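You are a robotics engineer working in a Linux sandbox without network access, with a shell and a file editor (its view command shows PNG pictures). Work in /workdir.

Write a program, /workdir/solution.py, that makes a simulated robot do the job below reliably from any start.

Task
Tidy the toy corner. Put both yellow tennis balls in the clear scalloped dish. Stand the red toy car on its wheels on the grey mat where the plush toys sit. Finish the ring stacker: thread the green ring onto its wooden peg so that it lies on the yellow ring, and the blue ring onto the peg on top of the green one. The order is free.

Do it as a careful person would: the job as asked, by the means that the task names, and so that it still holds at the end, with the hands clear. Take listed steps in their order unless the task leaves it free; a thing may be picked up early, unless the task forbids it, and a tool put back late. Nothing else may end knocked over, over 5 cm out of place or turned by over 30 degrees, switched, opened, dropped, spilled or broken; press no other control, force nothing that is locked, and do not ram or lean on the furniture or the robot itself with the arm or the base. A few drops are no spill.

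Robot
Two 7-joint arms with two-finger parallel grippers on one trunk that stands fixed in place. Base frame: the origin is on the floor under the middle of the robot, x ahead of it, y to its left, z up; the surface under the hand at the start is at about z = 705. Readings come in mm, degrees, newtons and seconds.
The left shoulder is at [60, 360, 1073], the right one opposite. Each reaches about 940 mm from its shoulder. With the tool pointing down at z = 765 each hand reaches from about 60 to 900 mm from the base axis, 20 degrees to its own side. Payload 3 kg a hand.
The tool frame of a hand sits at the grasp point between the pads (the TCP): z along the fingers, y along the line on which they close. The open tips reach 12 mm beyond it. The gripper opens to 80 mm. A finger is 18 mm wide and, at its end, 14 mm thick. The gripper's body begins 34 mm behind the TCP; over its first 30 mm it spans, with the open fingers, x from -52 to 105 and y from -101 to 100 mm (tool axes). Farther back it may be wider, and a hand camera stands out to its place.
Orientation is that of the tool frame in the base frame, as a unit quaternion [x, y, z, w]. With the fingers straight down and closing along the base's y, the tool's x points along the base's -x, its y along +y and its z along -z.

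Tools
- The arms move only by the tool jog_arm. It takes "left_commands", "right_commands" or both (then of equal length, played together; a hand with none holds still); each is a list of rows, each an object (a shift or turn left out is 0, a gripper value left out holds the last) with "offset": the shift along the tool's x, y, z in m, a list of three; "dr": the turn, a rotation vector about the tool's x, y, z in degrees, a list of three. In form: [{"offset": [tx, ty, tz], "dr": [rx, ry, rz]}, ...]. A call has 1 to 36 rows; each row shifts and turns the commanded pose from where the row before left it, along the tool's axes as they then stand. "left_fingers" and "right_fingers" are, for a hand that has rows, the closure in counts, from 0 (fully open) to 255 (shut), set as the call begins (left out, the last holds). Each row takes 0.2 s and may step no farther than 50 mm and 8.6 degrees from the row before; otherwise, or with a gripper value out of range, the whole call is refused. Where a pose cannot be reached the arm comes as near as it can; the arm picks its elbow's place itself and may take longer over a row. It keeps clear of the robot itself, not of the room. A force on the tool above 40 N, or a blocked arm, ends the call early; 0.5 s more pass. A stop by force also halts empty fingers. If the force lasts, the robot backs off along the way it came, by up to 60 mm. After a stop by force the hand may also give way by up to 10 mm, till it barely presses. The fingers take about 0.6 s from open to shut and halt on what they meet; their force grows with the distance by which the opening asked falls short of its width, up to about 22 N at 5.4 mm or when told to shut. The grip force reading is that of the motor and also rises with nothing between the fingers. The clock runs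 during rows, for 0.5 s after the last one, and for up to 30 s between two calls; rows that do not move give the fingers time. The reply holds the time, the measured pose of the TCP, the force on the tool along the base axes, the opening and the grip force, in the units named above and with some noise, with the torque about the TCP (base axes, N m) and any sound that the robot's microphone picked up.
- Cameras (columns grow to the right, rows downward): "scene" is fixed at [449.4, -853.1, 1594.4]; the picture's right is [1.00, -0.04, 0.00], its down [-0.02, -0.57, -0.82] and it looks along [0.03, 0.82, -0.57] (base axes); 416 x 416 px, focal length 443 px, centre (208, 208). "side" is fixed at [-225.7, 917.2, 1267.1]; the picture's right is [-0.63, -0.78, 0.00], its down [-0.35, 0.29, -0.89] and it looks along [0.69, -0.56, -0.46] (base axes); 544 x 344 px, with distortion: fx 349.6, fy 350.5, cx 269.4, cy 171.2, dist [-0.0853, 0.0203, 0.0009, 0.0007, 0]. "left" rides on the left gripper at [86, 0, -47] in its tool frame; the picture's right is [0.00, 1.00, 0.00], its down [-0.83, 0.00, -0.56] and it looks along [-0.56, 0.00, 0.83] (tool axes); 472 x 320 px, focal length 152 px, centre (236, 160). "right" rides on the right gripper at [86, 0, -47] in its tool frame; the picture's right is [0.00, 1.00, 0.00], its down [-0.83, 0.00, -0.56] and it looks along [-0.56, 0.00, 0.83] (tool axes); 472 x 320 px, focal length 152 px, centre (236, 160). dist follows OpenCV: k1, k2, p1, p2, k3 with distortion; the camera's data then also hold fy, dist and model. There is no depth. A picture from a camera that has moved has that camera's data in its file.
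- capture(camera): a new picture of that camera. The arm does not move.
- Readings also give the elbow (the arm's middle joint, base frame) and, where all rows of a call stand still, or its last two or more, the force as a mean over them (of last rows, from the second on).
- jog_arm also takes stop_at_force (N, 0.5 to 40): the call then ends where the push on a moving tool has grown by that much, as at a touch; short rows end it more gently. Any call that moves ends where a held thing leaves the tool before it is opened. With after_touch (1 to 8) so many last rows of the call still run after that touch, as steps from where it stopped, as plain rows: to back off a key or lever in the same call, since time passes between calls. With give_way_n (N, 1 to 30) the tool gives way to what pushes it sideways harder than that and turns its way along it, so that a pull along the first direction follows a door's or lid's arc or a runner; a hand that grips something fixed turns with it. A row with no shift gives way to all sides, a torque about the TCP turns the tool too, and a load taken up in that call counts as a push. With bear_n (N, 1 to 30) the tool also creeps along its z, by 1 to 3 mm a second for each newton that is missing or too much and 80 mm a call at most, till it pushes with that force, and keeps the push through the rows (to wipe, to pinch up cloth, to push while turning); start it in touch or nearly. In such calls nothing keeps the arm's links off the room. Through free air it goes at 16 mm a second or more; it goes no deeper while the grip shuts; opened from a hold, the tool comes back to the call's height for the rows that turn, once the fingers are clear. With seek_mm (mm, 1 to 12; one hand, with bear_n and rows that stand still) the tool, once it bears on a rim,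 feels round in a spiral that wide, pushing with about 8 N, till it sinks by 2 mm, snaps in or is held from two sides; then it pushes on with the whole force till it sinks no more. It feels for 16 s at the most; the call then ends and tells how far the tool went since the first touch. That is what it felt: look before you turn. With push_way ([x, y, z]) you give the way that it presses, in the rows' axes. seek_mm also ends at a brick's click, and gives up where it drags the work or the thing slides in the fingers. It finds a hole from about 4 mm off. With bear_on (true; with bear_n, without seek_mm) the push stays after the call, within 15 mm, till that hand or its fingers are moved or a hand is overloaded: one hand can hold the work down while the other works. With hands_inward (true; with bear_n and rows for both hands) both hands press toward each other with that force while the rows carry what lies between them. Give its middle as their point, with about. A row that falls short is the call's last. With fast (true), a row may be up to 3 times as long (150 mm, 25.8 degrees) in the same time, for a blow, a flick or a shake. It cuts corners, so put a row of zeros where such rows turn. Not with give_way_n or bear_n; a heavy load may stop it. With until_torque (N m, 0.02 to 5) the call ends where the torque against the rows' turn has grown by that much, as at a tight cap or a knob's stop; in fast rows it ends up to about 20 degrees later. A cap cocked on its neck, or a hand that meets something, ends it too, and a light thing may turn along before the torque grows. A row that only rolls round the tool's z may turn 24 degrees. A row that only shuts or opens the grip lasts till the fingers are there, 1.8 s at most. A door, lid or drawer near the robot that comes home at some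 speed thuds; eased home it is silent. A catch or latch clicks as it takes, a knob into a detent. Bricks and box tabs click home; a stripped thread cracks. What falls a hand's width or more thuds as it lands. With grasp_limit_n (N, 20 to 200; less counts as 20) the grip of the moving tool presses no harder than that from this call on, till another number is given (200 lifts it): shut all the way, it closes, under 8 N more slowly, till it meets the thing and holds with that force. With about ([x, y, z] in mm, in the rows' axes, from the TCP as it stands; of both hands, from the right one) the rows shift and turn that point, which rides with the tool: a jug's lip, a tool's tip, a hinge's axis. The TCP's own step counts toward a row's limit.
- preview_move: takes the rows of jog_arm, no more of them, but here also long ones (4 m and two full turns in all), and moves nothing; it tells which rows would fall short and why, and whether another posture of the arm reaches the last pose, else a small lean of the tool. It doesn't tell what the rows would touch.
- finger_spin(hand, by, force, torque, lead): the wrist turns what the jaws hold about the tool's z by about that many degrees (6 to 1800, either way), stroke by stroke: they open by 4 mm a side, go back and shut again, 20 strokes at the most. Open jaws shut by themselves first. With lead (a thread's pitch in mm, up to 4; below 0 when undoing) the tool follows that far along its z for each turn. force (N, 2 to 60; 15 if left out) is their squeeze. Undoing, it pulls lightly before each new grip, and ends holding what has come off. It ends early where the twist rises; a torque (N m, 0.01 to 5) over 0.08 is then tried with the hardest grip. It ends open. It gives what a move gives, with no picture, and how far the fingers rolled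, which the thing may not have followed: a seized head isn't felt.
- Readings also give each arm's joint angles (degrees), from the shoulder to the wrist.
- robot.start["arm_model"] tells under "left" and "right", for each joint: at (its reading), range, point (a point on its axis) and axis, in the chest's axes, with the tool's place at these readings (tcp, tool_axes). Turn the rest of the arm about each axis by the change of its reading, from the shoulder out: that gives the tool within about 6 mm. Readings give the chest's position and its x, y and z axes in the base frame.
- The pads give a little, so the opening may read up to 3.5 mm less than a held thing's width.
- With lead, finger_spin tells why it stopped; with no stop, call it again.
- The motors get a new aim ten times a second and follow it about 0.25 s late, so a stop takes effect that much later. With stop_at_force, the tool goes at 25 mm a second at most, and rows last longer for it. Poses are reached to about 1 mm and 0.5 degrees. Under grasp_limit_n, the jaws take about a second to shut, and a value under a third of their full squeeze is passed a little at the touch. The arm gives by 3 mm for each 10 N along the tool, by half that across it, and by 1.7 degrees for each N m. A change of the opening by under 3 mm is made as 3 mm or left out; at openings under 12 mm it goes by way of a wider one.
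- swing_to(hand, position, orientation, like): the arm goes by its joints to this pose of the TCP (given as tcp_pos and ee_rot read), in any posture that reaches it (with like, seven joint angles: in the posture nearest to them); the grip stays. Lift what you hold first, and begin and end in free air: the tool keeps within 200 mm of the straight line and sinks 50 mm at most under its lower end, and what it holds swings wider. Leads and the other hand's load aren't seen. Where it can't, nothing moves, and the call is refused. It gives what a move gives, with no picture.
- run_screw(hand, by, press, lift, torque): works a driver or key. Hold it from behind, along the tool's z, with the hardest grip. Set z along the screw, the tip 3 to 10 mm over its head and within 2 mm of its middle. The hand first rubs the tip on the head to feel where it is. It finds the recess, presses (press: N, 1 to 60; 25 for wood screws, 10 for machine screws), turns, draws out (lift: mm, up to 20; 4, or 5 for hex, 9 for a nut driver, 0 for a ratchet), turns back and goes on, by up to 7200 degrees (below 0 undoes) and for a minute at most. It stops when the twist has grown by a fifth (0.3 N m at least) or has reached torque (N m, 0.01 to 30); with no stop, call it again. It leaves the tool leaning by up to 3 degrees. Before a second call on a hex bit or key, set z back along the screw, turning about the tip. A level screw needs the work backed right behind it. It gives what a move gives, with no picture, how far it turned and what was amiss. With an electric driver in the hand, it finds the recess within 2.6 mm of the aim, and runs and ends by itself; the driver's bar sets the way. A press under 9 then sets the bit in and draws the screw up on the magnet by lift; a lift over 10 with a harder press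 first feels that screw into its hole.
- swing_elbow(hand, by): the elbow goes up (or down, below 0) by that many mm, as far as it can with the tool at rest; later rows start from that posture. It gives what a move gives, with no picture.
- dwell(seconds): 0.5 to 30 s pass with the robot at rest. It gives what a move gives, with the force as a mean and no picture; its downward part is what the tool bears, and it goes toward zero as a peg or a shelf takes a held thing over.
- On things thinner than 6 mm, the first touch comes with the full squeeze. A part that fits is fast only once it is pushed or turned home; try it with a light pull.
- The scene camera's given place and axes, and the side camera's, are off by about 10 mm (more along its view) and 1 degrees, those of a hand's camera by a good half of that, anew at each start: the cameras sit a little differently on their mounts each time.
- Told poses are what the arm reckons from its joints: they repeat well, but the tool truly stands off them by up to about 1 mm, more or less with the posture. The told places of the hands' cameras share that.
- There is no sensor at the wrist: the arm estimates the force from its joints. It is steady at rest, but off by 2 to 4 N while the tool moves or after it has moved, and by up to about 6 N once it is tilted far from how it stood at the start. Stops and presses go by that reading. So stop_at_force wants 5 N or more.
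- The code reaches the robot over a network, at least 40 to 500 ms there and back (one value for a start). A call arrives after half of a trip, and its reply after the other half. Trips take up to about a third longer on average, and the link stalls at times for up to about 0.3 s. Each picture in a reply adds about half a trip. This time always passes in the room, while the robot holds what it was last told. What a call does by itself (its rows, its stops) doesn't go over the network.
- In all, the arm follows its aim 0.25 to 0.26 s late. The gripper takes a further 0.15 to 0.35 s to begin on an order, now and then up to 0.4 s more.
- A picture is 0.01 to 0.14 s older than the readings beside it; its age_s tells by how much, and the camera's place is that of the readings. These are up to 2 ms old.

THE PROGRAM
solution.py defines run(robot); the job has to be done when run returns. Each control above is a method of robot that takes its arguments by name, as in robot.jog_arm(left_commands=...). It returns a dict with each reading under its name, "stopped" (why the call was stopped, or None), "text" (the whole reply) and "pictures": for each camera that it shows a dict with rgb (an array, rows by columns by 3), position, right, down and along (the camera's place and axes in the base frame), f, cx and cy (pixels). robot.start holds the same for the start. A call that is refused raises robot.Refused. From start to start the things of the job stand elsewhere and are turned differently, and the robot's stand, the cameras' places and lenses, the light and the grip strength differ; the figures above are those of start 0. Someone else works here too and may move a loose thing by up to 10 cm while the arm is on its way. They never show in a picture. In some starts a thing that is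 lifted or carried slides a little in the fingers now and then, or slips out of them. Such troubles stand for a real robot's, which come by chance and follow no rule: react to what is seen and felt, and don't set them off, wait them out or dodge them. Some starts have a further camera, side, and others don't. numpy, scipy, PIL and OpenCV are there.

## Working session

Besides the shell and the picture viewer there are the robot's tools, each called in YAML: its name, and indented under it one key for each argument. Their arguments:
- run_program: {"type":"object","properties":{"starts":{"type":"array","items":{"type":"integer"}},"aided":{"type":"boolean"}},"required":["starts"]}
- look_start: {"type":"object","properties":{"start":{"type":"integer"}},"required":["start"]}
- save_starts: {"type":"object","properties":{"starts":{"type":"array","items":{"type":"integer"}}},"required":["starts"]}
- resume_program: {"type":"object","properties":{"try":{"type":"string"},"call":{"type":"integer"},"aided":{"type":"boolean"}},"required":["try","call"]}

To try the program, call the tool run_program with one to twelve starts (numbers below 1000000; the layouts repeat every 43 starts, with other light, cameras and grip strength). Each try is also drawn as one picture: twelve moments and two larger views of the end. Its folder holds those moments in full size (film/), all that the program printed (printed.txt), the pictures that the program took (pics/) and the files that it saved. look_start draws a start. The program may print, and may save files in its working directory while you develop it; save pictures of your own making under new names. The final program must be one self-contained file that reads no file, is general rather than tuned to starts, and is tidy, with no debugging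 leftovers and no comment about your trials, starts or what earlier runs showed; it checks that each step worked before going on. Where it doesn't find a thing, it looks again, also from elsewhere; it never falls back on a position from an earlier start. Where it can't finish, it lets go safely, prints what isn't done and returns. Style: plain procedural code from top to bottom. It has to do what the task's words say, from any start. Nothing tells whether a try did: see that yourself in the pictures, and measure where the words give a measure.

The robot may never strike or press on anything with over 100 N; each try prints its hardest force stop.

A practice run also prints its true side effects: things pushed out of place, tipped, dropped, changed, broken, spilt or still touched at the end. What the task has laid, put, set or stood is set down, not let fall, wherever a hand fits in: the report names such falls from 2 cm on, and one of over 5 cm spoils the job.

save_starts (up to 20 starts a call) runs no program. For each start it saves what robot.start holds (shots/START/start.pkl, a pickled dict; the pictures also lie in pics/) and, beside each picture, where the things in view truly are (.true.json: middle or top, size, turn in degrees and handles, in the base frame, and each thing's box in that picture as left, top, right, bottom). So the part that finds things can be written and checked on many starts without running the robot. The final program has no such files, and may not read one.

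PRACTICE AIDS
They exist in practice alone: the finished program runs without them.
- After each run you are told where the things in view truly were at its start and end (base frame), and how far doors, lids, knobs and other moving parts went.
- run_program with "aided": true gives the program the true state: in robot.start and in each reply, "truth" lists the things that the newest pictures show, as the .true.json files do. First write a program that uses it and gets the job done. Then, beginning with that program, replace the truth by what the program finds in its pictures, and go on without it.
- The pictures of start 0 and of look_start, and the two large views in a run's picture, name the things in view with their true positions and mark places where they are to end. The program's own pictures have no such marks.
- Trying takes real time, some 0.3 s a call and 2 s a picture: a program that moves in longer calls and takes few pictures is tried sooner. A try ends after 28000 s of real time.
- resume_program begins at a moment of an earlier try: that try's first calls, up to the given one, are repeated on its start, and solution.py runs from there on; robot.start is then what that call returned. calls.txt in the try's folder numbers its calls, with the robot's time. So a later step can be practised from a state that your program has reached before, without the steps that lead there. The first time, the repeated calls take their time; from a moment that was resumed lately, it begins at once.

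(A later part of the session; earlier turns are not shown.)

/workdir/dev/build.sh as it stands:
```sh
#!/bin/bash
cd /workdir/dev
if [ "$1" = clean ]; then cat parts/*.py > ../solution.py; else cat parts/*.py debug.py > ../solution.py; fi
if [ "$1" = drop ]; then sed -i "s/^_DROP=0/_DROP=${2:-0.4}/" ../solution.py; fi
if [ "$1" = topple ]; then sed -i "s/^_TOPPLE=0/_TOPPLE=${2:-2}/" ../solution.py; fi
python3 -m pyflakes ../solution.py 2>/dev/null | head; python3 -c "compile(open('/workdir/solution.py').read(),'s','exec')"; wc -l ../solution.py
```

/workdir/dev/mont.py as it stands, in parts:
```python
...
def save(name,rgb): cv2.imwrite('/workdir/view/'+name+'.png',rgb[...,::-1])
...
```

```bash
cd /workdir/dev; diff -r parts /tmp/parts_v7 && echo same_as_v7; ls ../runs | tail -12; ./build.sh clean; awk 'length>120' ../solution.py; md5sum ../solution.py; grep -n "_D\b\|DEBUG\|open(\|truth\|pickle" ../solution.py; diff <(cat /tmp/parts_v5/*.py) ../solution.py | grep -c '^[<>]'
```

```text
same_as_v7
043_start8
043_start9
044_start100
044_start17
044_start28
044_start3
044_start31
044_start36
044_start40
044_start42
044_start92
044_start98
1614 ../solution.py
70d288c80eec13268a231f811d168060  ../solution.py
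215
```

```bash
cd /workdir; for r in runs/044_*; do echo "== $r: $(grep -c ' look ' $r/log.txt) looks; $(grep -c '?(' $r/log.txt) with extra tracks; $(grep -c 'FAILED\|NONE\|forget' $r/log.txt) failed"; grep -h "moved" $r/log.txt | grep -i "dish\|stacker" | cut -c1-120; done; grep -n -B3 -A8 "grasp green right place False" runs/044_start98/log.txt | cut -c1-200;  grep -n -B3 -A3 "grasp car left place False" runs/044_start31/log.txt | cut -c1-200
```

```text
== runs/044_start100: 37 looks; 1 with extra tracks; 0 failed
== runs/044_start17: 36 looks; 3 with extra tracks; 0 failed
== runs/044_start28: 34 looks; 2 with extra tracks; 0 failed
== runs/044_start3: 39 looks; 4 with extra tracks; 0 failed
== runs/044_start31: 39 looks; 3 with extra tracks; 0 failed
== runs/044_start36: 38 looks; 4 with extra tracks; 0 failed
== runs/044_start40: 38 looks; 1 with extra tracks; 0 failed
== runs/044_start42: 37 looks; 2 with extra tracks; 0 failed
== runs/044_start92: 37 looks; 2 with extra tracks; 0 failed
== runs/044_start98: 34 looks; 2 with extra tracks; 0 failed
51- #40 look 12 right gr(q0.82 d165)[-0.1 -1.1]
52-      moved green stacking ring [366.0, -100.0, 714.0] -> [382.0, -172.0, 714.0]
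53-  #41 t103 jog_arm r 7  p [366.4 -62.8 857.8] q [58, 21, -4, 126, -24, 73, -21]  F [-1.9, -0.4, 1.6] w 80.0  
54:t103 grasp green right place False (0.1s)
55-t103 plan_pick green@[ 382. -173.  714.] right place c3.6 head -100 lean 44 -> [ 761. -317.  784.] (2.3s)
56-  #42 t108 swing_to r   p [ 388.  -137.1  857.3] q [52, 17, -8, 132, -23, 70, -20] dq 0 F [0.0, -0.6, 1.1] w 80.0  
57- #43 look 13 right gr(q0.99 d245)[0.3 0.1] bl(q0.63 d437)[ 0.7 -0.2]
58-t108 plan_pick green@[ 382. -172.  714.] right place c3.5 head -100 lean 44 -> [ 761. -317.  784.] (2.1s)
59-  #44 t112 jog_arm r 1  p [ 389.1 -136.2  857.3] q [52, 18, -8, 131, -23, 70, -20]  F [-0.8, -1.0, 0.9] w 80.0  
60-  #45 t117 jog_arm r 21  p [ 389.  -135.5  757.6] q [52, 32, -8, 128, -23, 59, -17]  F [-0.6, -1.5, 1.1] w 80.0  
61- #46 look 14 right gr(q0.93 d144)[-0.2  0.4]
62-  #47 t120 jog_arm r 11  p [ 381.4 -169.6  721.7] q [51, 36, -9, 132, -26, 52, -15]  F [0.9, -1.1, 3.2] w 80.0  
50- #42 look 11 left ca(q0.96 d189)[-1.1 -1.1]y1 r0
51-      moved toy car [765.0, 96.0, 736.0] -> [887.0, 134.0, 736.0]
52-  #43 t96 jog_arm l 7  p [735.3 105.7 889.4] q [10, 36, 7, 108, -38, 1, -148]  F [0.2, 1.4, -1.2] w 80.1  
53:t96 grasp car left place False (0.3s)
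54-t96 plan_pick car@[886. 133. 736.] left place c1.2 head -10 lean 35 -> [856. 349. 736.] (0.7s)
55-  #44 t99 swing_to l   p [854.9 138.5 889.2] q [13, 51, 2, 82, -16, 13, -162] dq 1 F [0.3, 1.4, 0.5] w 80.1  
56- #45 look 12 left st(q0.75 d413)[ 0.5 -0.7] ca(q1.00 d242)[-0.  -1.2]y0 r0
```

```bash
cd /workdir; cp solution.py /tmp/solution_final_d.py; for n in 85 109 110 111 112 114 115 117 118 119 120 121; do ls -d runs/*_start$n 2>/dev/null; done; echo checked; grep -n "#" solution.py | cut -c1-140
```

```text
checked
26:# The ways in which the car can rest, as its roll about its length and the height of its middle:
27:# upright, on the wheels of one side, on those wheels and its cabin, and on its roof.
30:# The room that each thing takes up: its height against the distance from its middle (for the car, its axis).
38:# The furniture, measured from the free corner of the mat, which lies in the corner of the room.
42:# The fingers go in by ENTRY along themselves, from a pose HOVER higher up. The wrist lies WRIST behind the TCP.
44:# A ring is threaded with the hand leaning so far that the peg passes in front of the palm.
46:# The opening with which the fingers go round one wheel of the car.
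48:# How far a thing may sag in the fingers, beyond the usual margin, when it is carried over another.
51:# How much of a thing's outline has to be found in a picture for it to count as seen.
54:# The parts of the job in their order, each with what is printed if it stays undone.
61:# ---------------------------------------------------------------- geometry
148:# The grids on which free space is worked out.
156:# ---------------------------------------------------------------- pictures
252:# ---------------------------------------------------------------- finding things
507:# ---------------------------------------------------------------- keeping track of things
649:# ---------------------------------------------------------------- free space
768:# ---------------------------------------------------------------- the arms' joints
876:# ---------------------------------------------------------------- planning
1179:# ---------------------------------------------------------------- moving
1290:# ---------------------------------------------------------------- looking
1384:# ---------------------------------------------------------------- handling
1542:# ---------------------------------------------------------------- the job
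```

run_program:
  starts: [85,109,110,111,112,114,115,117,118,119,120,121]

```text
start 85: the program ran to its end; ended at 302 s after 130 calls; force stops 0; side effects: none; picture: runs/045_start85/film.png
truly, at the start (base frame, mm): tennis ball middle [706.0, 145.0, 738.0], turned 28.0 degrees; clear scalloped dish middle [651.0, -54.0, 720.0], turned -85.0 degrees; tennis ball middle [432.0, 178.0, 738.0], turned 163.0 degrees; toy car middle [747.0, -260.0, 736.0], turned 163.0 degrees; grey top top [915.0, 208.0, 705.0], turned -90.0 degrees; green stacking ring middle [382.0, -226.0, 714.0], turned 121.0 degrees; ring stacker middle [918.0, -309.0, 776.0], turned -51.0 degrees; blue stacking ring middle [624.0, -300.0, 714.0], turned 68.0 degrees; front wheels of the red toy car middle [712.0, -250.0, 721.0], turned to -0.0 degrees (shut 0.0, open 360.0)
truly, at the end (base frame, mm): tennis ball middle [693.0, -52.0, 742.0], turned 32.0 degrees; clear scalloped dish middle [651.0, -54.0, 720.0], turned -85.0 degrees; tennis ball middle [616.0, -35.0, 742.0], turned 163.0 degrees; toy car middle [813.0, 89.0, 736.0], turned -167.0 degrees; grey top top [915.0, 208.0, 705.0], turned -90.0 degrees; green stacking ring middle [918.0, -309.0, 784.0], turned 148.0 degrees; ring stacker middle [918.0, -309.0, 776.0], turned -51.0 degrees; blue stacking ring middle [917.0, -309.0, 802.0], turned 105.0 degrees
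truly, parts that move: front wheels of the red toy car turns from 0 (shut) to 360 (open) degrees: -0 at the start, -0.1 to 1.6 on the way, 1.6 at the end; rear wheels of the red toy car turns from 0 (shut) to 360 (open) degrees: -0 at the start, -87 to -0 on the way, -86 at the end; shape sorter lid turns from 0 (shut) to 115 (open) degrees: -0 at the start, -0 to -0 on the way, -0 at the end

start 109: the program ran to its end; ended at 251 s after 113 calls; force stops 0; side effects: none; picture: runs/045_start109/film.png
truly, at the start (base frame, mm): tennis ball middle [585.0, 290.0, 738.0], turned 12.0 degrees; clear scalloped dish middle [500.0, 83.0, 720.0], turned -90.0 degrees; tennis ball middle [316.0, 214.0, 738.0], turned -118.0 degrees; toy car middle [794.0, -23.0, 736.0], turned 98.0 degrees; grey top top [865.0, 208.0, 705.0], turned -90.0 degrees; green stacking ring middle [424.0, -296.0, 714.0], turned -32.0 degrees; ring stacker middle [568.0, -317.0, 776.0], turned -171.0 degrees; blue stacking ring middle [525.0, -164.0, 714.0], turned -127.0 degrees; yellow stacking ring middle [568.0, -317.0, 766.0], turned -171.0 degrees; orange stacking ring middle [568.0, -317.0, 748.0], turned -171.0 degrees; red stacking ring middle [568.0, -317.0, 730.0], turned -171.0 degrees
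truly, at the end (base frame, mm): tennis ball middle [531.0, 50.0, 742.0], turned 20.0 degrees; clear scalloped dish middle [500.0, 83.0, 720.0], turned -90.0 degrees; tennis ball middle [465.0, 102.0, 742.0], turned -118.0 degrees; toy car middle [807.0, 134.0, 736.0], turned 131.0 degrees; grey top top [865.0, 208.0, 705.0], turned -90.0 degrees; green stacking ring middle [569.0, -319.0, 784.0], turned -32.0 degrees; ring stacker middle [568.0, -317.0, 776.0], turned -171.0 degrees; blue stacking ring middle [569.0, -316.0, 802.0], turned -127.0 degrees; yellow stacking ring middle [568.0, -317.0, 766.0], turned -171.0 degrees; orange stacking ring middle [568.0, -317.0, 748.0], turned -171.0 degrees
truly, parts that move: left birch drawer slides from 0 (shut) to 304 (open) mm: 0 at the start, 0 to 0 on the way, 0 at the end; shape sorter lid turns from 0 (shut) to 115 (open) degrees: -0 at the start, -0 to -0 on the way, -0 at the end; top grey drawer slides from 0 (shut) to 296 (open) mm: 0 at the start, 0 to 0 on the way, 0 at the end; rear wheels of the red toy car turns from 0 (shut) to 360 (open) degrees: 0 at the start, -1.7 to 0 on the way, -0.6 at the end; front wheels of the red toy car turns from 0 (shut) to 360 (open) degrees: 0 at the start, -2.4 to 0.1 on the way, -1.3 at the end; middle grey drawer slides from 0 (shut) to 296 (open) mm: 0 at the start, 0 to 0 on the way, 0 at the end

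start 110: the program ran to its end; ended at 259 s after 114 calls; force stops 0; side effects: none; picture: runs/045_start110/film.png
truly, at the start (base frame, mm): tennis ball middle [660.0, 299.0, 738.0], turned 80.0 degrees; clear scalloped dish middle [550.0, 10.0, 720.0], turned -90.0 degrees; tennis ball middle [376.0, -8.0, 738.0], turned 69.0 degrees; toy car middle [832.0, -125.0, 736.0], turned 80.0 degrees; grey top top [915.0, 209.0, 705.0], turned -90.0 degrees; green stacking ring middle [358.0, -330.0, 714.0], turned 123.0 degrees; ring stacker middle [636.0, -200.0, 776.0], turned -99.0 degrees; blue stacking ring middle [611.0, -402.0, 714.0], turned 154.0 degrees; yellow stacking ring middle [636.0, -200.0, 766.0], turned -99.0 degrees; orange stacking ring middle [636.0, -200.0, 748.0], turned -99.0 degrees; red stacking ring middle [636.0, -200.0, 730.0], turned -99.0 degrees
truly, at the end (base frame, mm): tennis ball middle [586.0, 28.0, 742.0], turned 157.0 degrees; clear scalloped dish middle [550.0, 10.0, 720.0], turned -90.0 degrees; tennis ball middle [511.0, -2.0, 742.0], turned 68.0 degrees; toy car middle [807.0, 91.0, 736.0], turned 61.0 degrees; grey top top [915.0, 209.0, 705.0], turned -90.0 degrees; green stacking ring middle [636.0, -199.0, 784.0], turned 105.0 degrees; ring stacker middle [636.0, -200.0, 776.0], turned -99.0 degrees; blue stacking ring middle [637.0, -200.0, 802.0], turned 133.0 degrees
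truly, parts that move: shape sorter lid turns from 0 (shut) to 115 (open) degrees: -0 at the start, -0 to -0 on the way, -0 at the end; rear wheels of the red toy car turns from 0 (shut) to 360 (open) degrees: 0 at the start, -1.1 to 0.1 on the way, -1.1 at the end; front wheels of the red toy car turns from 0 (shut) to 360 (open) degrees: 0 at the start, -0.3 to 1.6 on the way, -0.3 at the end

start 111: the program ran to its end; ended at 370 s after 148 calls; force stops 0; side effects: none; picture: runs/045_start111/film.png
truly, at the start (base frame, mm): tennis ball middle [591.0, 355.0, 738.0], turned 44.0 degrees; clear scalloped dish middle [550.0, 137.0, 720.0], turned -90.0 degrees; tennis ball middle [393.0, 356.0, 738.0], turned -88.0 degrees; toy car middle [894.0, -17.0, 736.0], turned -59.0 degrees; grey top top [915.0, 308.0, 705.0], turned -90.0 degrees; green stacking ring middle [362.0, -218.0, 714.0], turned 14.0 degrees; ring stacker middle [694.0, -204.0, 776.0], turned -35.0 degrees; blue stacking ring middle [550.0, -290.0, 714.0], turned -140.0 degrees; yellow stacking ring middle [694.0, -204.0, 766.0], turned -35.0 degrees; orange stacking ring middle [694.0, -204.0, 748.0], turned -35.0 degrees; red stacking ring middle [694.0, -204.0, 730.0], turned -35.0 degrees; red cube block middle [680.0, -490.0, 721.0], turned -90.0 degrees; top grey drawer middle [424.0, 236.0, 567.0], slid to 0.0 (shut 0.0, open 296.0)
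truly, at the end (base frame, mm): tennis ball middle [587.0, 114.0, 742.0], turned 66.0 degrees; clear scalloped dish middle [550.0, 137.0, 720.0], turned -90.0 degrees; tennis ball middle [521.0, 163.0, 742.0], turned -88.0 degrees; toy car middle [855.0, 236.0, 736.0], turned -153.0 degrees; grey top top [915.0, 308.0, 705.0], turned -90.0 degrees; green stacking ring middle [695.0, -206.0, 784.0], turned 16.0 degrees; ring stacker middle [694.0, -204.0, 776.0], turned -35.0 degrees; blue stacking ring middle [696.0, -205.0, 802.0], turned -140.0 degrees
truly, parts that move: top grey drawer slides from 0 (shut) to 296 (open) mm: 0 at the start, 0 to 0 on the way, 0 at the end; shape sorter lid turns from 0 (shut) to 115 (open) degrees: -0 at the start, -0 to -0 on the way, -0 at the end; left birch drawer slides from 0 (shut) to 304 (open) mm: 0 at the start, 0 to 0 on the way, 0 at the end; rear wheels of the red toy car turns from 0 (shut) to 360 (open) degrees: -0 at the start, -303.5 to -0 on the way, -300 at the end; front wheels of the red toy car turns from 0 (shut) to 360 (open) degrees: -0 at the start, -307.9 to -0 on the way, -304.4 at the end; middle grey drawer slides from 0 (shut) to 296 (open) mm: 0 at the start, 0 to 0 on the way, 0 at the end

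start 112: the program ran to its end; ended at 312 s after 121 calls; force stops 0; side effects: none; picture: runs/045_start112/film.png
truly, at the start (base frame, mm): tennis ball middle [608.0, 639.0, 738.0], turned -165.0 degrees; clear scalloped dish middle [500.0, 377.0, 720.0], turned -90.0 degrees; tennis ball middle [243.0, 559.0, 738.0], turned 114.0 degrees; toy car middle [937.0, 234.0, 736.0], turned -166.0 degrees; grey top top [865.0, 559.0, 705.0], turned -90.0 degrees; green stacking ring middle [251.0, 53.0, 714.0], turned 104.0 degrees; ring stacker middle [798.0, 20.0, 776.0], turned -80.0 degrees; blue stacking ring middle [532.0, 80.0, 714.0], turned 58.0 degrees; yellow stacking ring middle [798.0, 20.0, 766.0], turned -80.0 degrees; orange stacking ring middle [798.0, 20.0, 748.0], turned -80.0 degrees; red stacking ring middle [798.0, 20.0, 730.0], turned -80.0 degrees; red cube block middle [630.0, -240.0, 721.0], turned -90.0 degrees; blue cylinder block middle [608.0, -293.0, 724.0], turned -73.0 degrees; shape sorter lid middle [763.0, -315.0, 794.0], turned to -0.0 degrees (shut 0.0, open 115.0)
truly, at the end (base frame, mm): tennis ball middle [478.0, 407.0, 742.0], turned -165.0 degrees; clear scalloped dish middle [500.0, 377.0, 720.0], turned -90.0 degrees; tennis ball middle [546.0, 363.0, 742.0], turned 104.0 degrees; toy car middle [808.0, 487.0, 736.0], turned -142.0 degrees; grey top top [865.0, 559.0, 705.0], turned -90.0 degrees; green stacking ring middle [799.0, 20.0, 784.0], turned 10.0 degrees; ring stacker middle [798.0, 20.0, 776.0], turned -80.0 degrees; blue stacking ring middle [798.0, 20.0, 802.0], turned 69.0 degrees; glockenspiel mallet middle [512.0, -570.0, 713.0], turned -90.0 degrees
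truly, parts that move: shape sorter lid turns from 0 (shut) to 115 (open) degrees: -0 at the start, -0 to -0 on the way, -0 at the end; left birch drawer slides from 0 (shut) to 304 (open) mm: 0 at the start, 0 to 0 on the way, 0 at the end; front wheels of the red toy car turns from 0 (shut) to 360 (open) degrees: 0 at the start, -1.3 to 0.1 on the way, -1.3 at the end; rear wheels of the red toy car turns from 0 (shut) to 360 (open) degrees: 0 at the start, -0.4 to 0.4 on the way, -0.4 at the end; top grey drawer slides from 0 (shut) to 296 (open) mm: 0 at the start, 0 to 0 on the way, 0 at the end

start 114: the program ran to its end; ended at 270 s after 119 calls; force stops 0; side effects: none; picture: runs/045_start114/film.png
truly, at the start (base frame, mm): tennis ball middle [637.0, 666.0, 738.0], turned -17.0 degrees; clear scalloped dish middle [556.0, 363.0, 720.0], turned -170.0 degrees; tennis ball middle [265.0, 700.0, 738.0], turned 94.0 degrees; toy car middle [904.0, 200.0, 736.0], turned -44.0 degrees; grey top top [865.0, 659.0, 705.0], turned -90.0 degrees; green stacking ring middle [383.0, 105.0, 714.0], turned -179.0 degrees; ring stacker middle [659.0, 94.0, 776.0], turned 6.0 degrees; blue stacking ring middle [491.0, 48.0, 714.0], turned -151.0 degrees; yellow stacking ring middle [659.0, 94.0, 766.0], turned 6.0 degrees; orange stacking ring middle [659.0, 94.0, 748.0], turned 6.0 degrees; red stacking ring middle [659.0, 94.0, 730.0], turned 6.0 degrees; red cube block middle [630.0, -140.0, 721.0], turned -90.0 degrees; shape sorter lid middle [763.0, -215.0, 794.0], turned to -0.0 degrees (shut 0.0, open 115.0); blue cylinder block middle [608.0, -193.0, 724.0], turned -73.0 degrees; yellow triangle block middle [635.0, -243.0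, 724.0], turned -56.0 degrees; shape sorter box middle [765.0, -215.0, 747.0], turned -90.0 degrees
truly, at the end (base frame, mm): tennis ball middle [588.0, 394.0, 742.0], turned 26.0 degrees; clear scalloped dish middle [556.0, 363.0, 720.0], turned -170.0 degrees; tennis ball middle [516.0, 359.0, 742.0], turned 94.0 degrees; toy car middle [806.0, 586.0, 736.0], turned -44.0 degrees; grey top top [865.0, 659.0, 705.0], turned -90.0 degrees; green stacking ring middle [660.0, 94.0, 784.0], turned -179.0 degrees; ring stacker middle [659.0, 94.0, 776.0], turned 6.0 degrees; blue stacking ring middle [659.0, 94.0, 802.0], turned -151.0 degrees; glockenspiel mallet middle [512.0, -470.0, 713.0], turned -90.0 degrees; toy glockenspiel middle [600.0, -470.0, 718.0], turned -90.0 degrees
truly, parts that move: shape sorter lid turns from 0 (shut) to 115 (open) degrees: -0 at the start, -0 to -0 on the way, -0 at the end; rear wheels of the red toy car turns from 0 (shut) to 360 (open) degrees: 0 at the start, -1.9 to 0.1 on the way, -1.9 at the end; front wheels of the red toy car turns from 0 (shut) to 360 (open) degrees: 0 at the start, 0 to 3.1 on the way, 2.7 at the end

start 115: the program ran to its end; ended at 321 s after 134 calls; force stops 0; side effects: none; picture: runs/045_start115/film.png
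truly, at the start (base frame, mm): tennis ball middle [536.0, 242.0, 738.0], turned -147.0 degrees; clear scalloped dish middle [487.0, -151.0, 720.0], turned 11.0 degrees; tennis ball middle [474.0, 41.0, 738.0], turned 124.0 degrees; toy car middle [900.0, -106.0, 736.0], turned 70.0 degrees; grey top top [865.0, 209.0, 705.0], turned -90.0 degrees; green stacking ring middle [372.0, -384.0, 714.0], turned -123.0 degrees; ring stacker middle [725.0, -394.0, 776.0], turned 16.0 degrees; blue stacking ring middle [527.0, -394.0, 714.0], turned -35.0 degrees; yellow stacking ring middle [725.0, -394.0, 766.0], turned 16.0 degrees; orange stacking ring middle [725.0, -394.0, 748.0], turned 16.0 degrees; red stacking ring middle [725.0, -394.0, 730.0], turned 16.0 degrees; red cube block middle [630.0, -590.0, 721.0], turned -90.0 degrees
truly, at the end (base frame, mm): tennis ball middle [496.0, -203.0, 742.0], turned -159.0 degrees; clear scalloped dish middle [487.0, -151.0, 720.0], turned 11.0 degrees; tennis ball middle [483.0, -118.0, 742.0], turned 124.0 degrees; toy car middle [766.0, 136.0, 736.0], turned 13.0 degrees; grey top top [865.0, 209.0, 705.0], turned -90.0 degrees; green stacking ring middle [725.0, -395.0, 784.0], turned -98.0 degrees; ring stacker middle [725.0, -394.0, 776.0], turned 16.0 degrees; blue stacking ring middle [724.0, -394.0, 802.0], turned -29.0 degrees
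truly, parts that move: shape sorter lid turns from 0 (shut) to 115 (open) degrees: -0 at the start, -0 to -0 on the way, -0 at the end; rear wheels of the red toy car turns from 0 (shut) to 360 (open) degrees: 0 at the start, -0.9 to 1 on the way, 0.9 at the end; front wheels of the red toy car turns from 0 (shut) to 360 (open) degrees: 0 at the start, -268.8 to 0.8 on the way, -264.7 at the end

start 117: the program ran to its end; ended at 341 s after 143 calls; force stops 0; side effects: none; picture: runs/045_start117/film.png
truly, at the start (base frame, mm): tennis ball middle [708.0, 298.0, 738.0], turned 114.0 degrees; clear scalloped dish middle [562.0, 86.0, 720.0], turned 82.0 degrees; tennis ball middle [381.0, 343.0, 738.0], turned 104.0 degrees; toy car middle [866.0, 37.0, 736.0], turned -143.0 degrees; grey top top [915.0, 409.0, 705.0], turned -90.0 degrees; green stacking ring middle [317.0, 33.0, 714.0], turned 143.0 degrees; ring stacker middle [761.0, -185.0, 776.0], turned 166.0 degrees; blue stacking ring middle [633.0, -202.0, 714.0], turned -142.0 degrees; yellow stacking ring middle [761.0, -185.0, 766.0], turned 166.0 degrees; orange stacking ring middle [761.0, -185.0, 748.0], turned 166.0 degrees; red stacking ring middle [761.0, -185.0, 730.0], turned 166.0 degrees; red cube block middle [680.0, -390.0, 721.0], turned -90.0 degrees; left birch drawer middle [431.0, -106.0, 591.0], slid to 0.0 (shut 0.0, open 304.0); blue cylinder block middle [658.0, -443.0, 724.0], turned -73.0 degrees; front wheels of the red toy car middle [837.0, 15.0, 721.0], turned to -0.0 degrees (shut 0.0, open 360.0)
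truly, at the end (base frame, mm): tennis ball middle [606.0, 69.0, 742.0], turned 104.0 degrees; clear scalloped dish middle [562.0, 86.0, 720.0], turned 82.0 degrees; tennis ball middle [531.0, 112.0, 742.0], turned 104.0 degrees; toy car middle [845.0, 337.0, 736.0], turned 160.0 degrees; grey top top [915.0, 409.0, 705.0], turned -90.0 degrees; green stacking ring middle [761.0, -186.0, 784.0], turned -153.0 degrees; ring stacker middle [761.0, -185.0, 776.0], turned 166.0 degrees; blue stacking ring middle [761.0, -186.0, 802.0], turned -142.0 degrees
truly, parts that move: left birch drawer slides from 0 (shut) to 304 (open) mm: 0 at the start, 0 to 0 on the way, 0 at the end; front wheels of the red toy car turns from 0 (shut) to 360 (open) degrees: -0 at the start, -0 to 0.9 on the way, 0.7 at the end; shape sorter lid turns from 0 (shut) to 115 (open) degrees: -0 at the start, -0 to -0 on the way, -0 at the end; rear wheels of the red toy car turns from 0 (shut) to 360 (open) degrees: -0 at the start, -0 to 211.7 on the way, 211.7 at the end; top grey drawer slides from 0 (shut) to 296 (open) mm: 0 at the start, 0 to 0 on the way, 0 at the end; middle grey drawer slides from 0 (shut) to 296 (open) mm: 0 at the start, 0 to 0 on the way, 0 at the end

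start 118: the program ran to its end; ended at 335 s after 152 calls; force stops 0; side effects: none; picture: runs/045_start118/film.png
truly, at the start (base frame, mm): tennis ball middle [589.0, 69.0, 738.0], turned -143.0 degrees; clear scalloped dish middle [550.0, -197.0, 720.0], turned 61.0 degrees; tennis ball middle [332.0, -163.0, 738.0], turned -42.0 degrees; toy car middle [882.0, -327.0, 736.0], turned -138.0 degrees; grey top top [915.0, 259.0, 705.0], turned -90.0 degrees; green stacking ring middle [312.0, -276.0, 714.0], turned 2.0 degrees; ring stacker middle [700.0, -427.0, 776.0], turned -90.0 degrees; blue stacking ring middle [530.0, -487.0, 714.0], turned -90.0 degrees; yellow stacking ring middle [700.0, -427.0, 766.0], turned -90.0 degrees; orange stacking ring middle [700.0, -427.0, 748.0], turned -90.0 degrees; red stacking ring middle [700.0, -427.0, 730.0], turned -90.0 degrees; red cube block middle [680.0, -540.0, 721.0], turned -90.0 degrees; blue cylinder block middle [658.0, -593.0, 724.0], turned -73.0 degrees; yellow triangle block middle [685.0, -643.0, 724.0], turned -56.0 degrees; left birch drawer middle [431.0, -256.0, 591.0], slid to 0.0 (shut 0.0, open 304.0); green hexagon block middle [658.0, -699.0, 724.0], turned -39.0 degrees
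truly, at the end (base frame, mm): tennis ball middle [590.0, -168.0, 742.0], turned -119.0 degrees; clear scalloped dish middle [550.0, -197.0, 720.0], turned 61.0 degrees; tennis ball middle [512.0, -187.0, 742.0], turned -42.0 degrees; toy car middle [847.0, 187.0, 736.0], turned 177.0 degrees; grey top top [915.0, 259.0, 705.0], turned -90.0 degrees; green stacking ring middle [702.0, -425.0, 784.0], turned -95.0 degrees; ring stacker middle [700.0, -427.0, 776.0], turned -90.0 degrees; blue stacking ring middle [700.0, -428.0, 802.0], turned -77.0 degrees
truly, parts that move: left birch drawer slides from 0 (shut) to 304 (open) mm: 0 at the start, 0 to 0 on the way, 0 at the end; front wheels of the red toy car turns from 0 (shut) to 360 (open) degrees: 0 at the start, -3.3 to 115.9 on the way, 115.9 at the end; rear wheels of the red toy car turns from 0 (shut) to 360 (open) degrees: 0 at the start, -1 to 0.3 on the way, -0.6 at the end; shape sorter lid turns from 0 (shut) to 115 (open) degrees: -0 at the start, -0 to -0 on the way, -0 at the end; top grey drawer slides from 0 (shut) to 296 (open) mm: 0 at the start, 0 to 0 on the way, 0 at the end; middle grey drawer slides from 0 (shut) to 296 (open) mm: 0 at the start, 0 to 0 on the way, 0 at the end

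start 119: the program ran to its end; ended at 275 s after 121 calls; force stops 0; side effects: none; picture: runs/045_start119/film.png
truly, at the start (base frame, mm): tennis ball middle [477.0, 654.0, 738.0], turned -175.0 degrees; clear scalloped dish middle [500.0, 409.0, 720.0], turned -90.0 degrees; tennis ball middle [256.0, 689.0, 738.0], turned 170.0 degrees; toy car middle [954.0, 244.0, 736.0], turned -109.0 degrees; grey top top [865.0, 559.0, 705.0], turned -90.0 degrees; green stacking ring middle [422.0, 133.0, 714.0], turned 165.0 degrees; ring stacker middle [584.0, 176.0, 776.0], turned 35.0 degrees; blue stacking ring middle [612.0, -40.0, 714.0], turned 32.0 degrees; yellow stacking ring middle [584.0, 176.0, 766.0], turned 35.0 degrees; orange stacking ring middle [584.0, 176.0, 748.0], turned 35.0 degrees; red stacking ring middle [584.0, 176.0, 730.0], turned 35.0 degrees; red cube block middle [630.0, -240.0, 721.0], turned -90.0 degrees; shape sorter lid middle [763.0, -315.0, 794.0], turned to -0.0 degrees (shut 0.0, open 115.0); pink and blue spiky ball middle [1000.0, 39.0, 759.0], turned -90.0 degrees; blue cylinder block middle [608.0, -293.0, 724.0], turned -73.0 degrees
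truly, at the end (base frame, mm): tennis ball middle [480.0, 436.0, 742.0], turned -175.0 degrees; clear scalloped dish middle [500.0, 409.0, 720.0], turned -90.0 degrees; tennis ball middle [532.0, 371.0, 742.0], turned 129.0 degrees; toy car middle [805.0, 486.0, 736.0], turned -135.0 degrees; grey top top [865.0, 559.0, 705.0], turned -90.0 degrees; green stacking ring middle [585.0, 177.0, 784.0], turned 166.0 degrees; ring stacker middle [584.0, 176.0, 776.0], turned 35.0 degrees; blue stacking ring middle [584.0, 175.0, 802.0], turned 32.0 degrees; glockenspiel mallet middle [512.0, -570.0, 713.0], turned -90.0 degrees
truly, parts that move: shape sorter lid turns from 0 (shut) to 115 (open) degrees: -0 at the start, -0 to -0 on the way, -0 at the end; front wheels of the red toy car turns from 0 (shut) to 360 (open) degrees: -0 at the start, -1.8 to 0.1 on the way, -0.6 at the end; rear wheels of the red toy car turns from 0 (shut) to 360 (open) degrees: -0 at the start, -1 to 1 on the way, -0.9 at the end; top grey drawer slides from 0 (shut) to 296 (open) mm: 0 at the start, 0 to 0 on the way, 0 at the end

start 120: the program ran to its end; ended at 330 s after 132 calls; force stops 0; side effects: none; picture: runs/045_start120/film.png
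truly, at the start (base frame, mm): tennis ball middle [627.0, 495.0, 738.0], turned 46.0 degrees; clear scalloped dish middle [542.0, 183.0, 720.0], turned 175.0 degrees; tennis ball middle [303.0, 279.0, 738.0], turned -41.0 degrees; toy car middle [928.0, 108.0, 736.0], turned 56.0 degrees; grey top top [915.0, 408.0, 705.0], turned -90.0 degrees; green stacking ring middle [403.0, -100.0, 714.0], turned 85.0 degrees; ring stacker middle [668.0, -63.0, 776.0], turned -98.0 degrees; blue stacking ring middle [551.0, -7.0, 714.0], turned 8.0 degrees; yellow stacking ring middle [668.0, -63.0, 766.0], turned -98.0 degrees; orange stacking ring middle [668.0, -63.0, 748.0], turned -98.0 degrees; red stacking ring middle [668.0, -63.0, 730.0], turned -98.0 degrees; red cube block middle [680.0, -390.0, 721.0], turned -90.0 degrees; left birch drawer middle [431.0, -106.0, 591.0], slid to 0.0 (shut 0.0, open 304.0)
truly, at the end (base frame, mm): tennis ball middle [543.0, 213.0, 742.0], turned 46.0 degrees; clear scalloped dish middle [542.0, 183.0, 720.0], turned 175.0 degrees; tennis ball middle [518.0, 136.0, 742.0], turned -41.0 degrees; toy car middle [855.0, 333.0, 736.0], turned 163.0 degrees; grey top top [915.0, 408.0, 705.0], turned -90.0 degrees; green stacking ring middle [667.0, -62.0, 784.0], turned 76.0 degrees; ring stacker middle [668.0, -63.0, 776.0], turned -98.0 degrees; blue stacking ring middle [668.0, -63.0, 802.0], turned 8.0 degrees
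truly, parts that move: left birch drawer slides from 0 (shut) to 304 (open) mm: 0 at the start, 0 to 0 on the way, 0 at the end; shape sorter lid turns from 0 (shut) to 115 (open) degrees: -0 at the start, -0 to -0 on the way, -0 at the end; rear wheels of the red toy car turns from 0 (shut) to 360 (open) degrees: 0 at the start, -0.5 to 0.9 on the way, -0.1 at the end; front wheels of the red toy car turns from 0 (shut) to 360 (open) degrees: 0 at the start, -2.1 to 261.6 on the way, 259.6 at the end; top grey drawer slides from 0 (shut) to 296 (open) mm: 0 at the start, 0 to 0 on the way, 0 at the end; middle grey drawer slides from 0 (shut) to 296 (open) mm: 0 at the start, 0 to 0 on the way, 0 at the end

start 121: the program ran to its end; ended at 290 s after 126 calls; force stops 0; side effects: none; picture: runs/045_start121/film.png
truly, at the start (base frame, mm): tennis ball middle [643.0, 378.0, 738.0], turned 62.0 degrees; clear scalloped dish middle [552.0, 48.0, 720.0], turned 174.0 degrees; tennis ball middle [453.0, 295.0, 738.0], turned -4.0 degrees; toy car middle [914.0, 63.0, 736.0], turned -113.0 degrees; grey top top [865.0, 459.0, 705.0], turned -90.0 degrees; green stacking ring middle [318.0, 47.0, 714.0], turned -157.0 degrees; ring stacker middle [650.0, -189.0, 776.0], turned -90.0 degrees; blue stacking ring middle [480.0, -249.0, 714.0], turned -90.0 degrees; yellow stacking ring middle [650.0, -189.0, 766.0], turned -90.0 degrees; orange stacking ring middle [650.0, -189.0, 748.0], turned -90.0 degrees; red stacking ring middle [650.0, -189.0, 730.0], turned -90.0 degrees; red cube block middle [630.0, -340.0, 721.0], turned -90.0 degrees; shape sorter lid middle [763.0, -415.0, 794.0], turned to -0.0 degrees (shut 0.0, open 115.0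); blue cylinder block middle [608.0, -393.0, 724.0], turned -73.0 degrees
truly, at the end (base frame, mm): tennis ball middle [601.0, 33.0, 742.0], turned 76.0 degrees; clear scalloped dish middle [552.0, 48.0, 720.0], turned 174.0 degrees; tennis ball middle [531.0, 81.0, 742.0], turned -4.0 degrees; toy car middle [806.0, 384.0, 736.0], turned -25.0 degrees; grey top top [865.0, 459.0, 705.0], turned -90.0 degrees; green stacking ring middle [651.0, -191.0, 784.0], turned -139.0 degrees; ring stacker middle [650.0, -189.0, 776.0], turned -90.0 degrees; blue stacking ring middle [651.0, -189.0, 802.0], turned -77.0 degrees; green hexagon block middle [608.0, -499.0, 724.0], turned -39.0 degrees
truly, parts that move: shape sorter lid turns from 0 (shut) to 115 (open) degrees: -0 at the start, -0 to -0 on the way, -0 at the end; front wheels of the red toy car turns from 0 (shut) to 360 (open) degrees: -0 at the start, -32.7 to 0.7 on the way, -30.4 at the end; rear wheels of the red toy car turns from 0 (shut) to 360 (open) degrees: -0 at the start, -354 to 4 on the way, -349.6 at the end; left birch drawer slides from 0 (shut) to 304 (open) mm: 0 at the start, 0 to 0 on the way, 0 at the end
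```

```bash
cd /workdir; for n in 85 109 110 111 112 114 115 117 118 119 120 121; do r=runs/045_start$n; echo "$n dwells=$(grep -c dwell $r/calls.txt) printed=[$(cat $r/printed.txt)] same=$(cmp -s $r/solution.py solution.py && echo y)"; done; ls runs/045_start85/film; python3 -c "
from PIL import Image; print(Image.open('runs/045_start85/film.png').size)"
```

```text
85 dwells=0 printed=[] same=y
109 dwells=0 printed=[] same=y
110 dwells=0 printed=[] same=y
111 dwells=0 printed=[] same=y
112 dwells=1 printed=[] same=y
114 dwells=0 printed=[] same=y
115 dwells=0 printed=[] same=y
117 dwells=0 printed=[] same=y
118 dwells=0 printed=[] same=y
119 dwells=0 printed=[] same=y
120 dwells=0 printed=[] same=y
121 dwells=1 printed=[] same=y
00_0s.png
01_21s.png
02_43s.png
03_64s.png
04_84s.png
05_102s.png
06_143s.png
07_162s.png
08_184s.png
09_216s.png
10_259s.png
11_302s.png
(1280, 1000)
```

View /workdir/runs/045_start111/film.png

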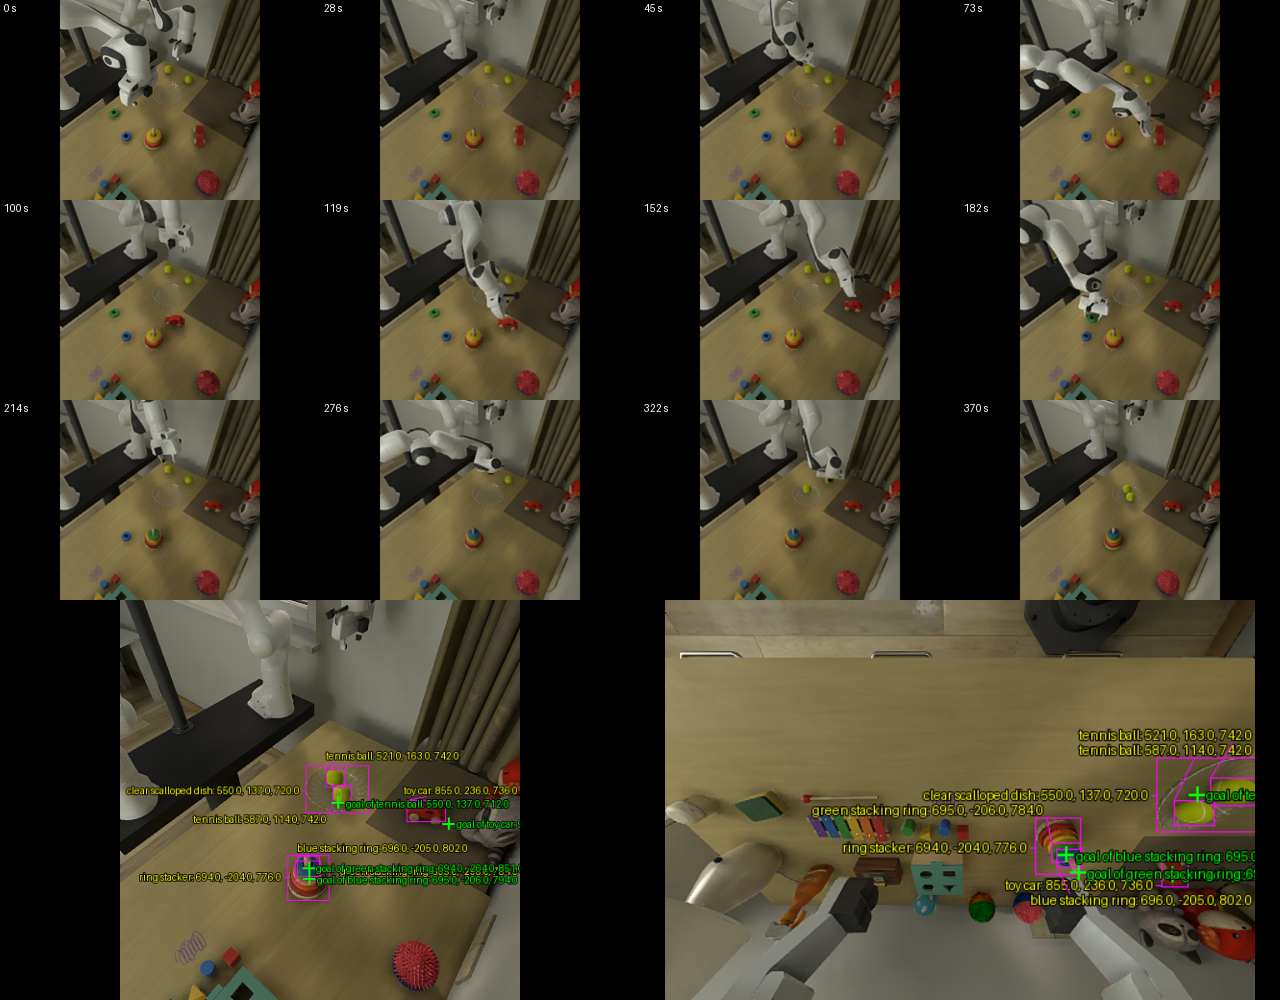

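```bash
cd /workdir; python3 - <<'E'
from PIL import Image, ImageDraw
import glob
ns=[85,109,110,111,112,114,115,117,118,119,120,121]
W=Image.new('RGB',(4*400,3*400))
for k,n in enumerate(ns):
    f=sorted(glob.glob(f'runs/045_start{n}/film/*.png'))[-1]; im=Image.open(f).convert('RGB'); w,h=im.size
    im=im.resize((400,400),Image.LANCZOS).point(lambda v:int(255*(v/255)**0.7)); ImageDraw.Draw(im).text((4,4),str(n),fill=(255,255,0)); W.paste(im,(k%4*400,k//4*400))
print(w,h); W.save('view/ends045.png')
E
for n in 112 121; do echo == $n; grep -B3 -A5 dwell runs/045_start$n/calls.txt; done
```

```text
640 400
== 112
83 218.7 s capture
84 222.0 s jog_arm
85 223.9 s jog_arm
86 225.5 s dwell
87 228.8 s jog_arm
88 229.2 s capture
89 234.6 s jog_arm
90 235.0 s capture
91 236.6 s jog_arm
== 121
105 244.0 s capture
106 247.1 s jog_arm
107 248.6 s jog_arm
108 250.0 s dwell
109 254.1 s jog_arm
110 254.2 s capture
111 259.0 s jog_arm
112 259.1 s capture
113 260.5 s jog_arm
```

View /workdir/view/ends045.png

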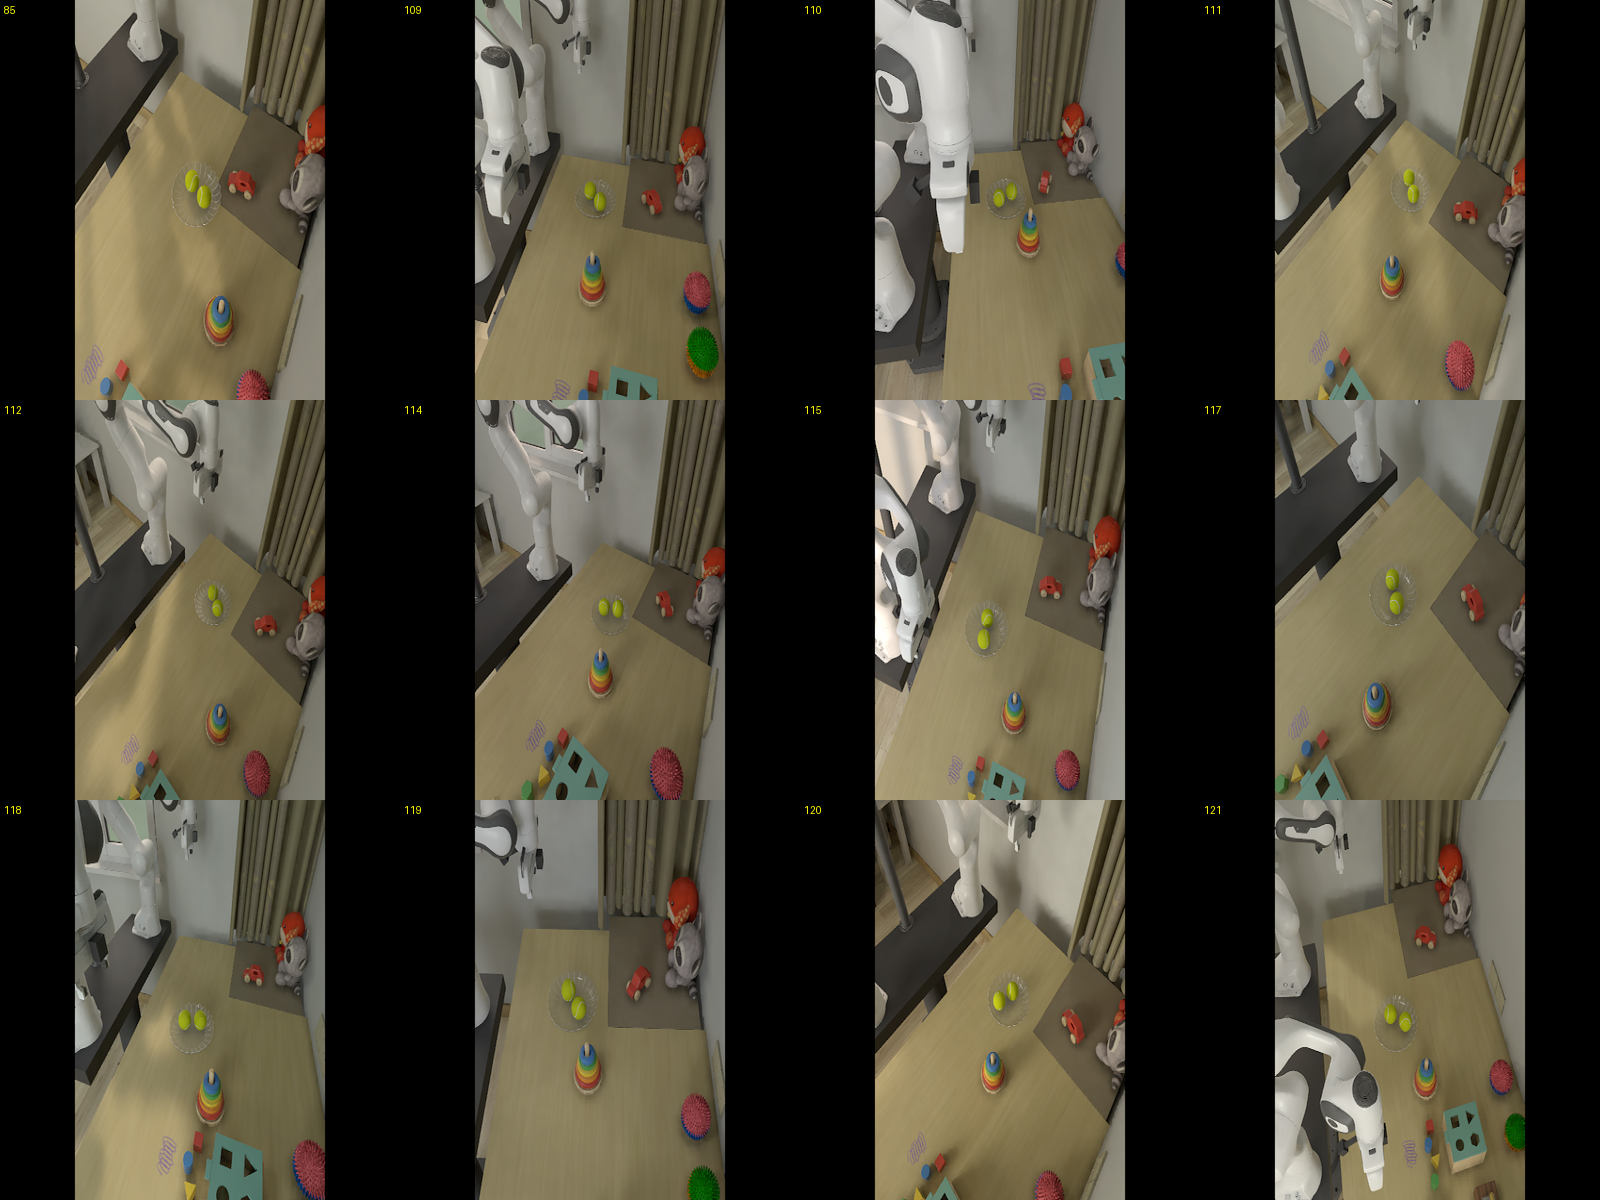

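```bash
cd /workdir; for n in 125 127 129 130 131 134 136 137 140 141 143 144; do ls -d runs/*_start$n shots/$n 2>/dev/null; done; echo checked; cmp solution.py /tmp/solution_final_d.py && echo unchanged
```

```text
checked
unchanged
```

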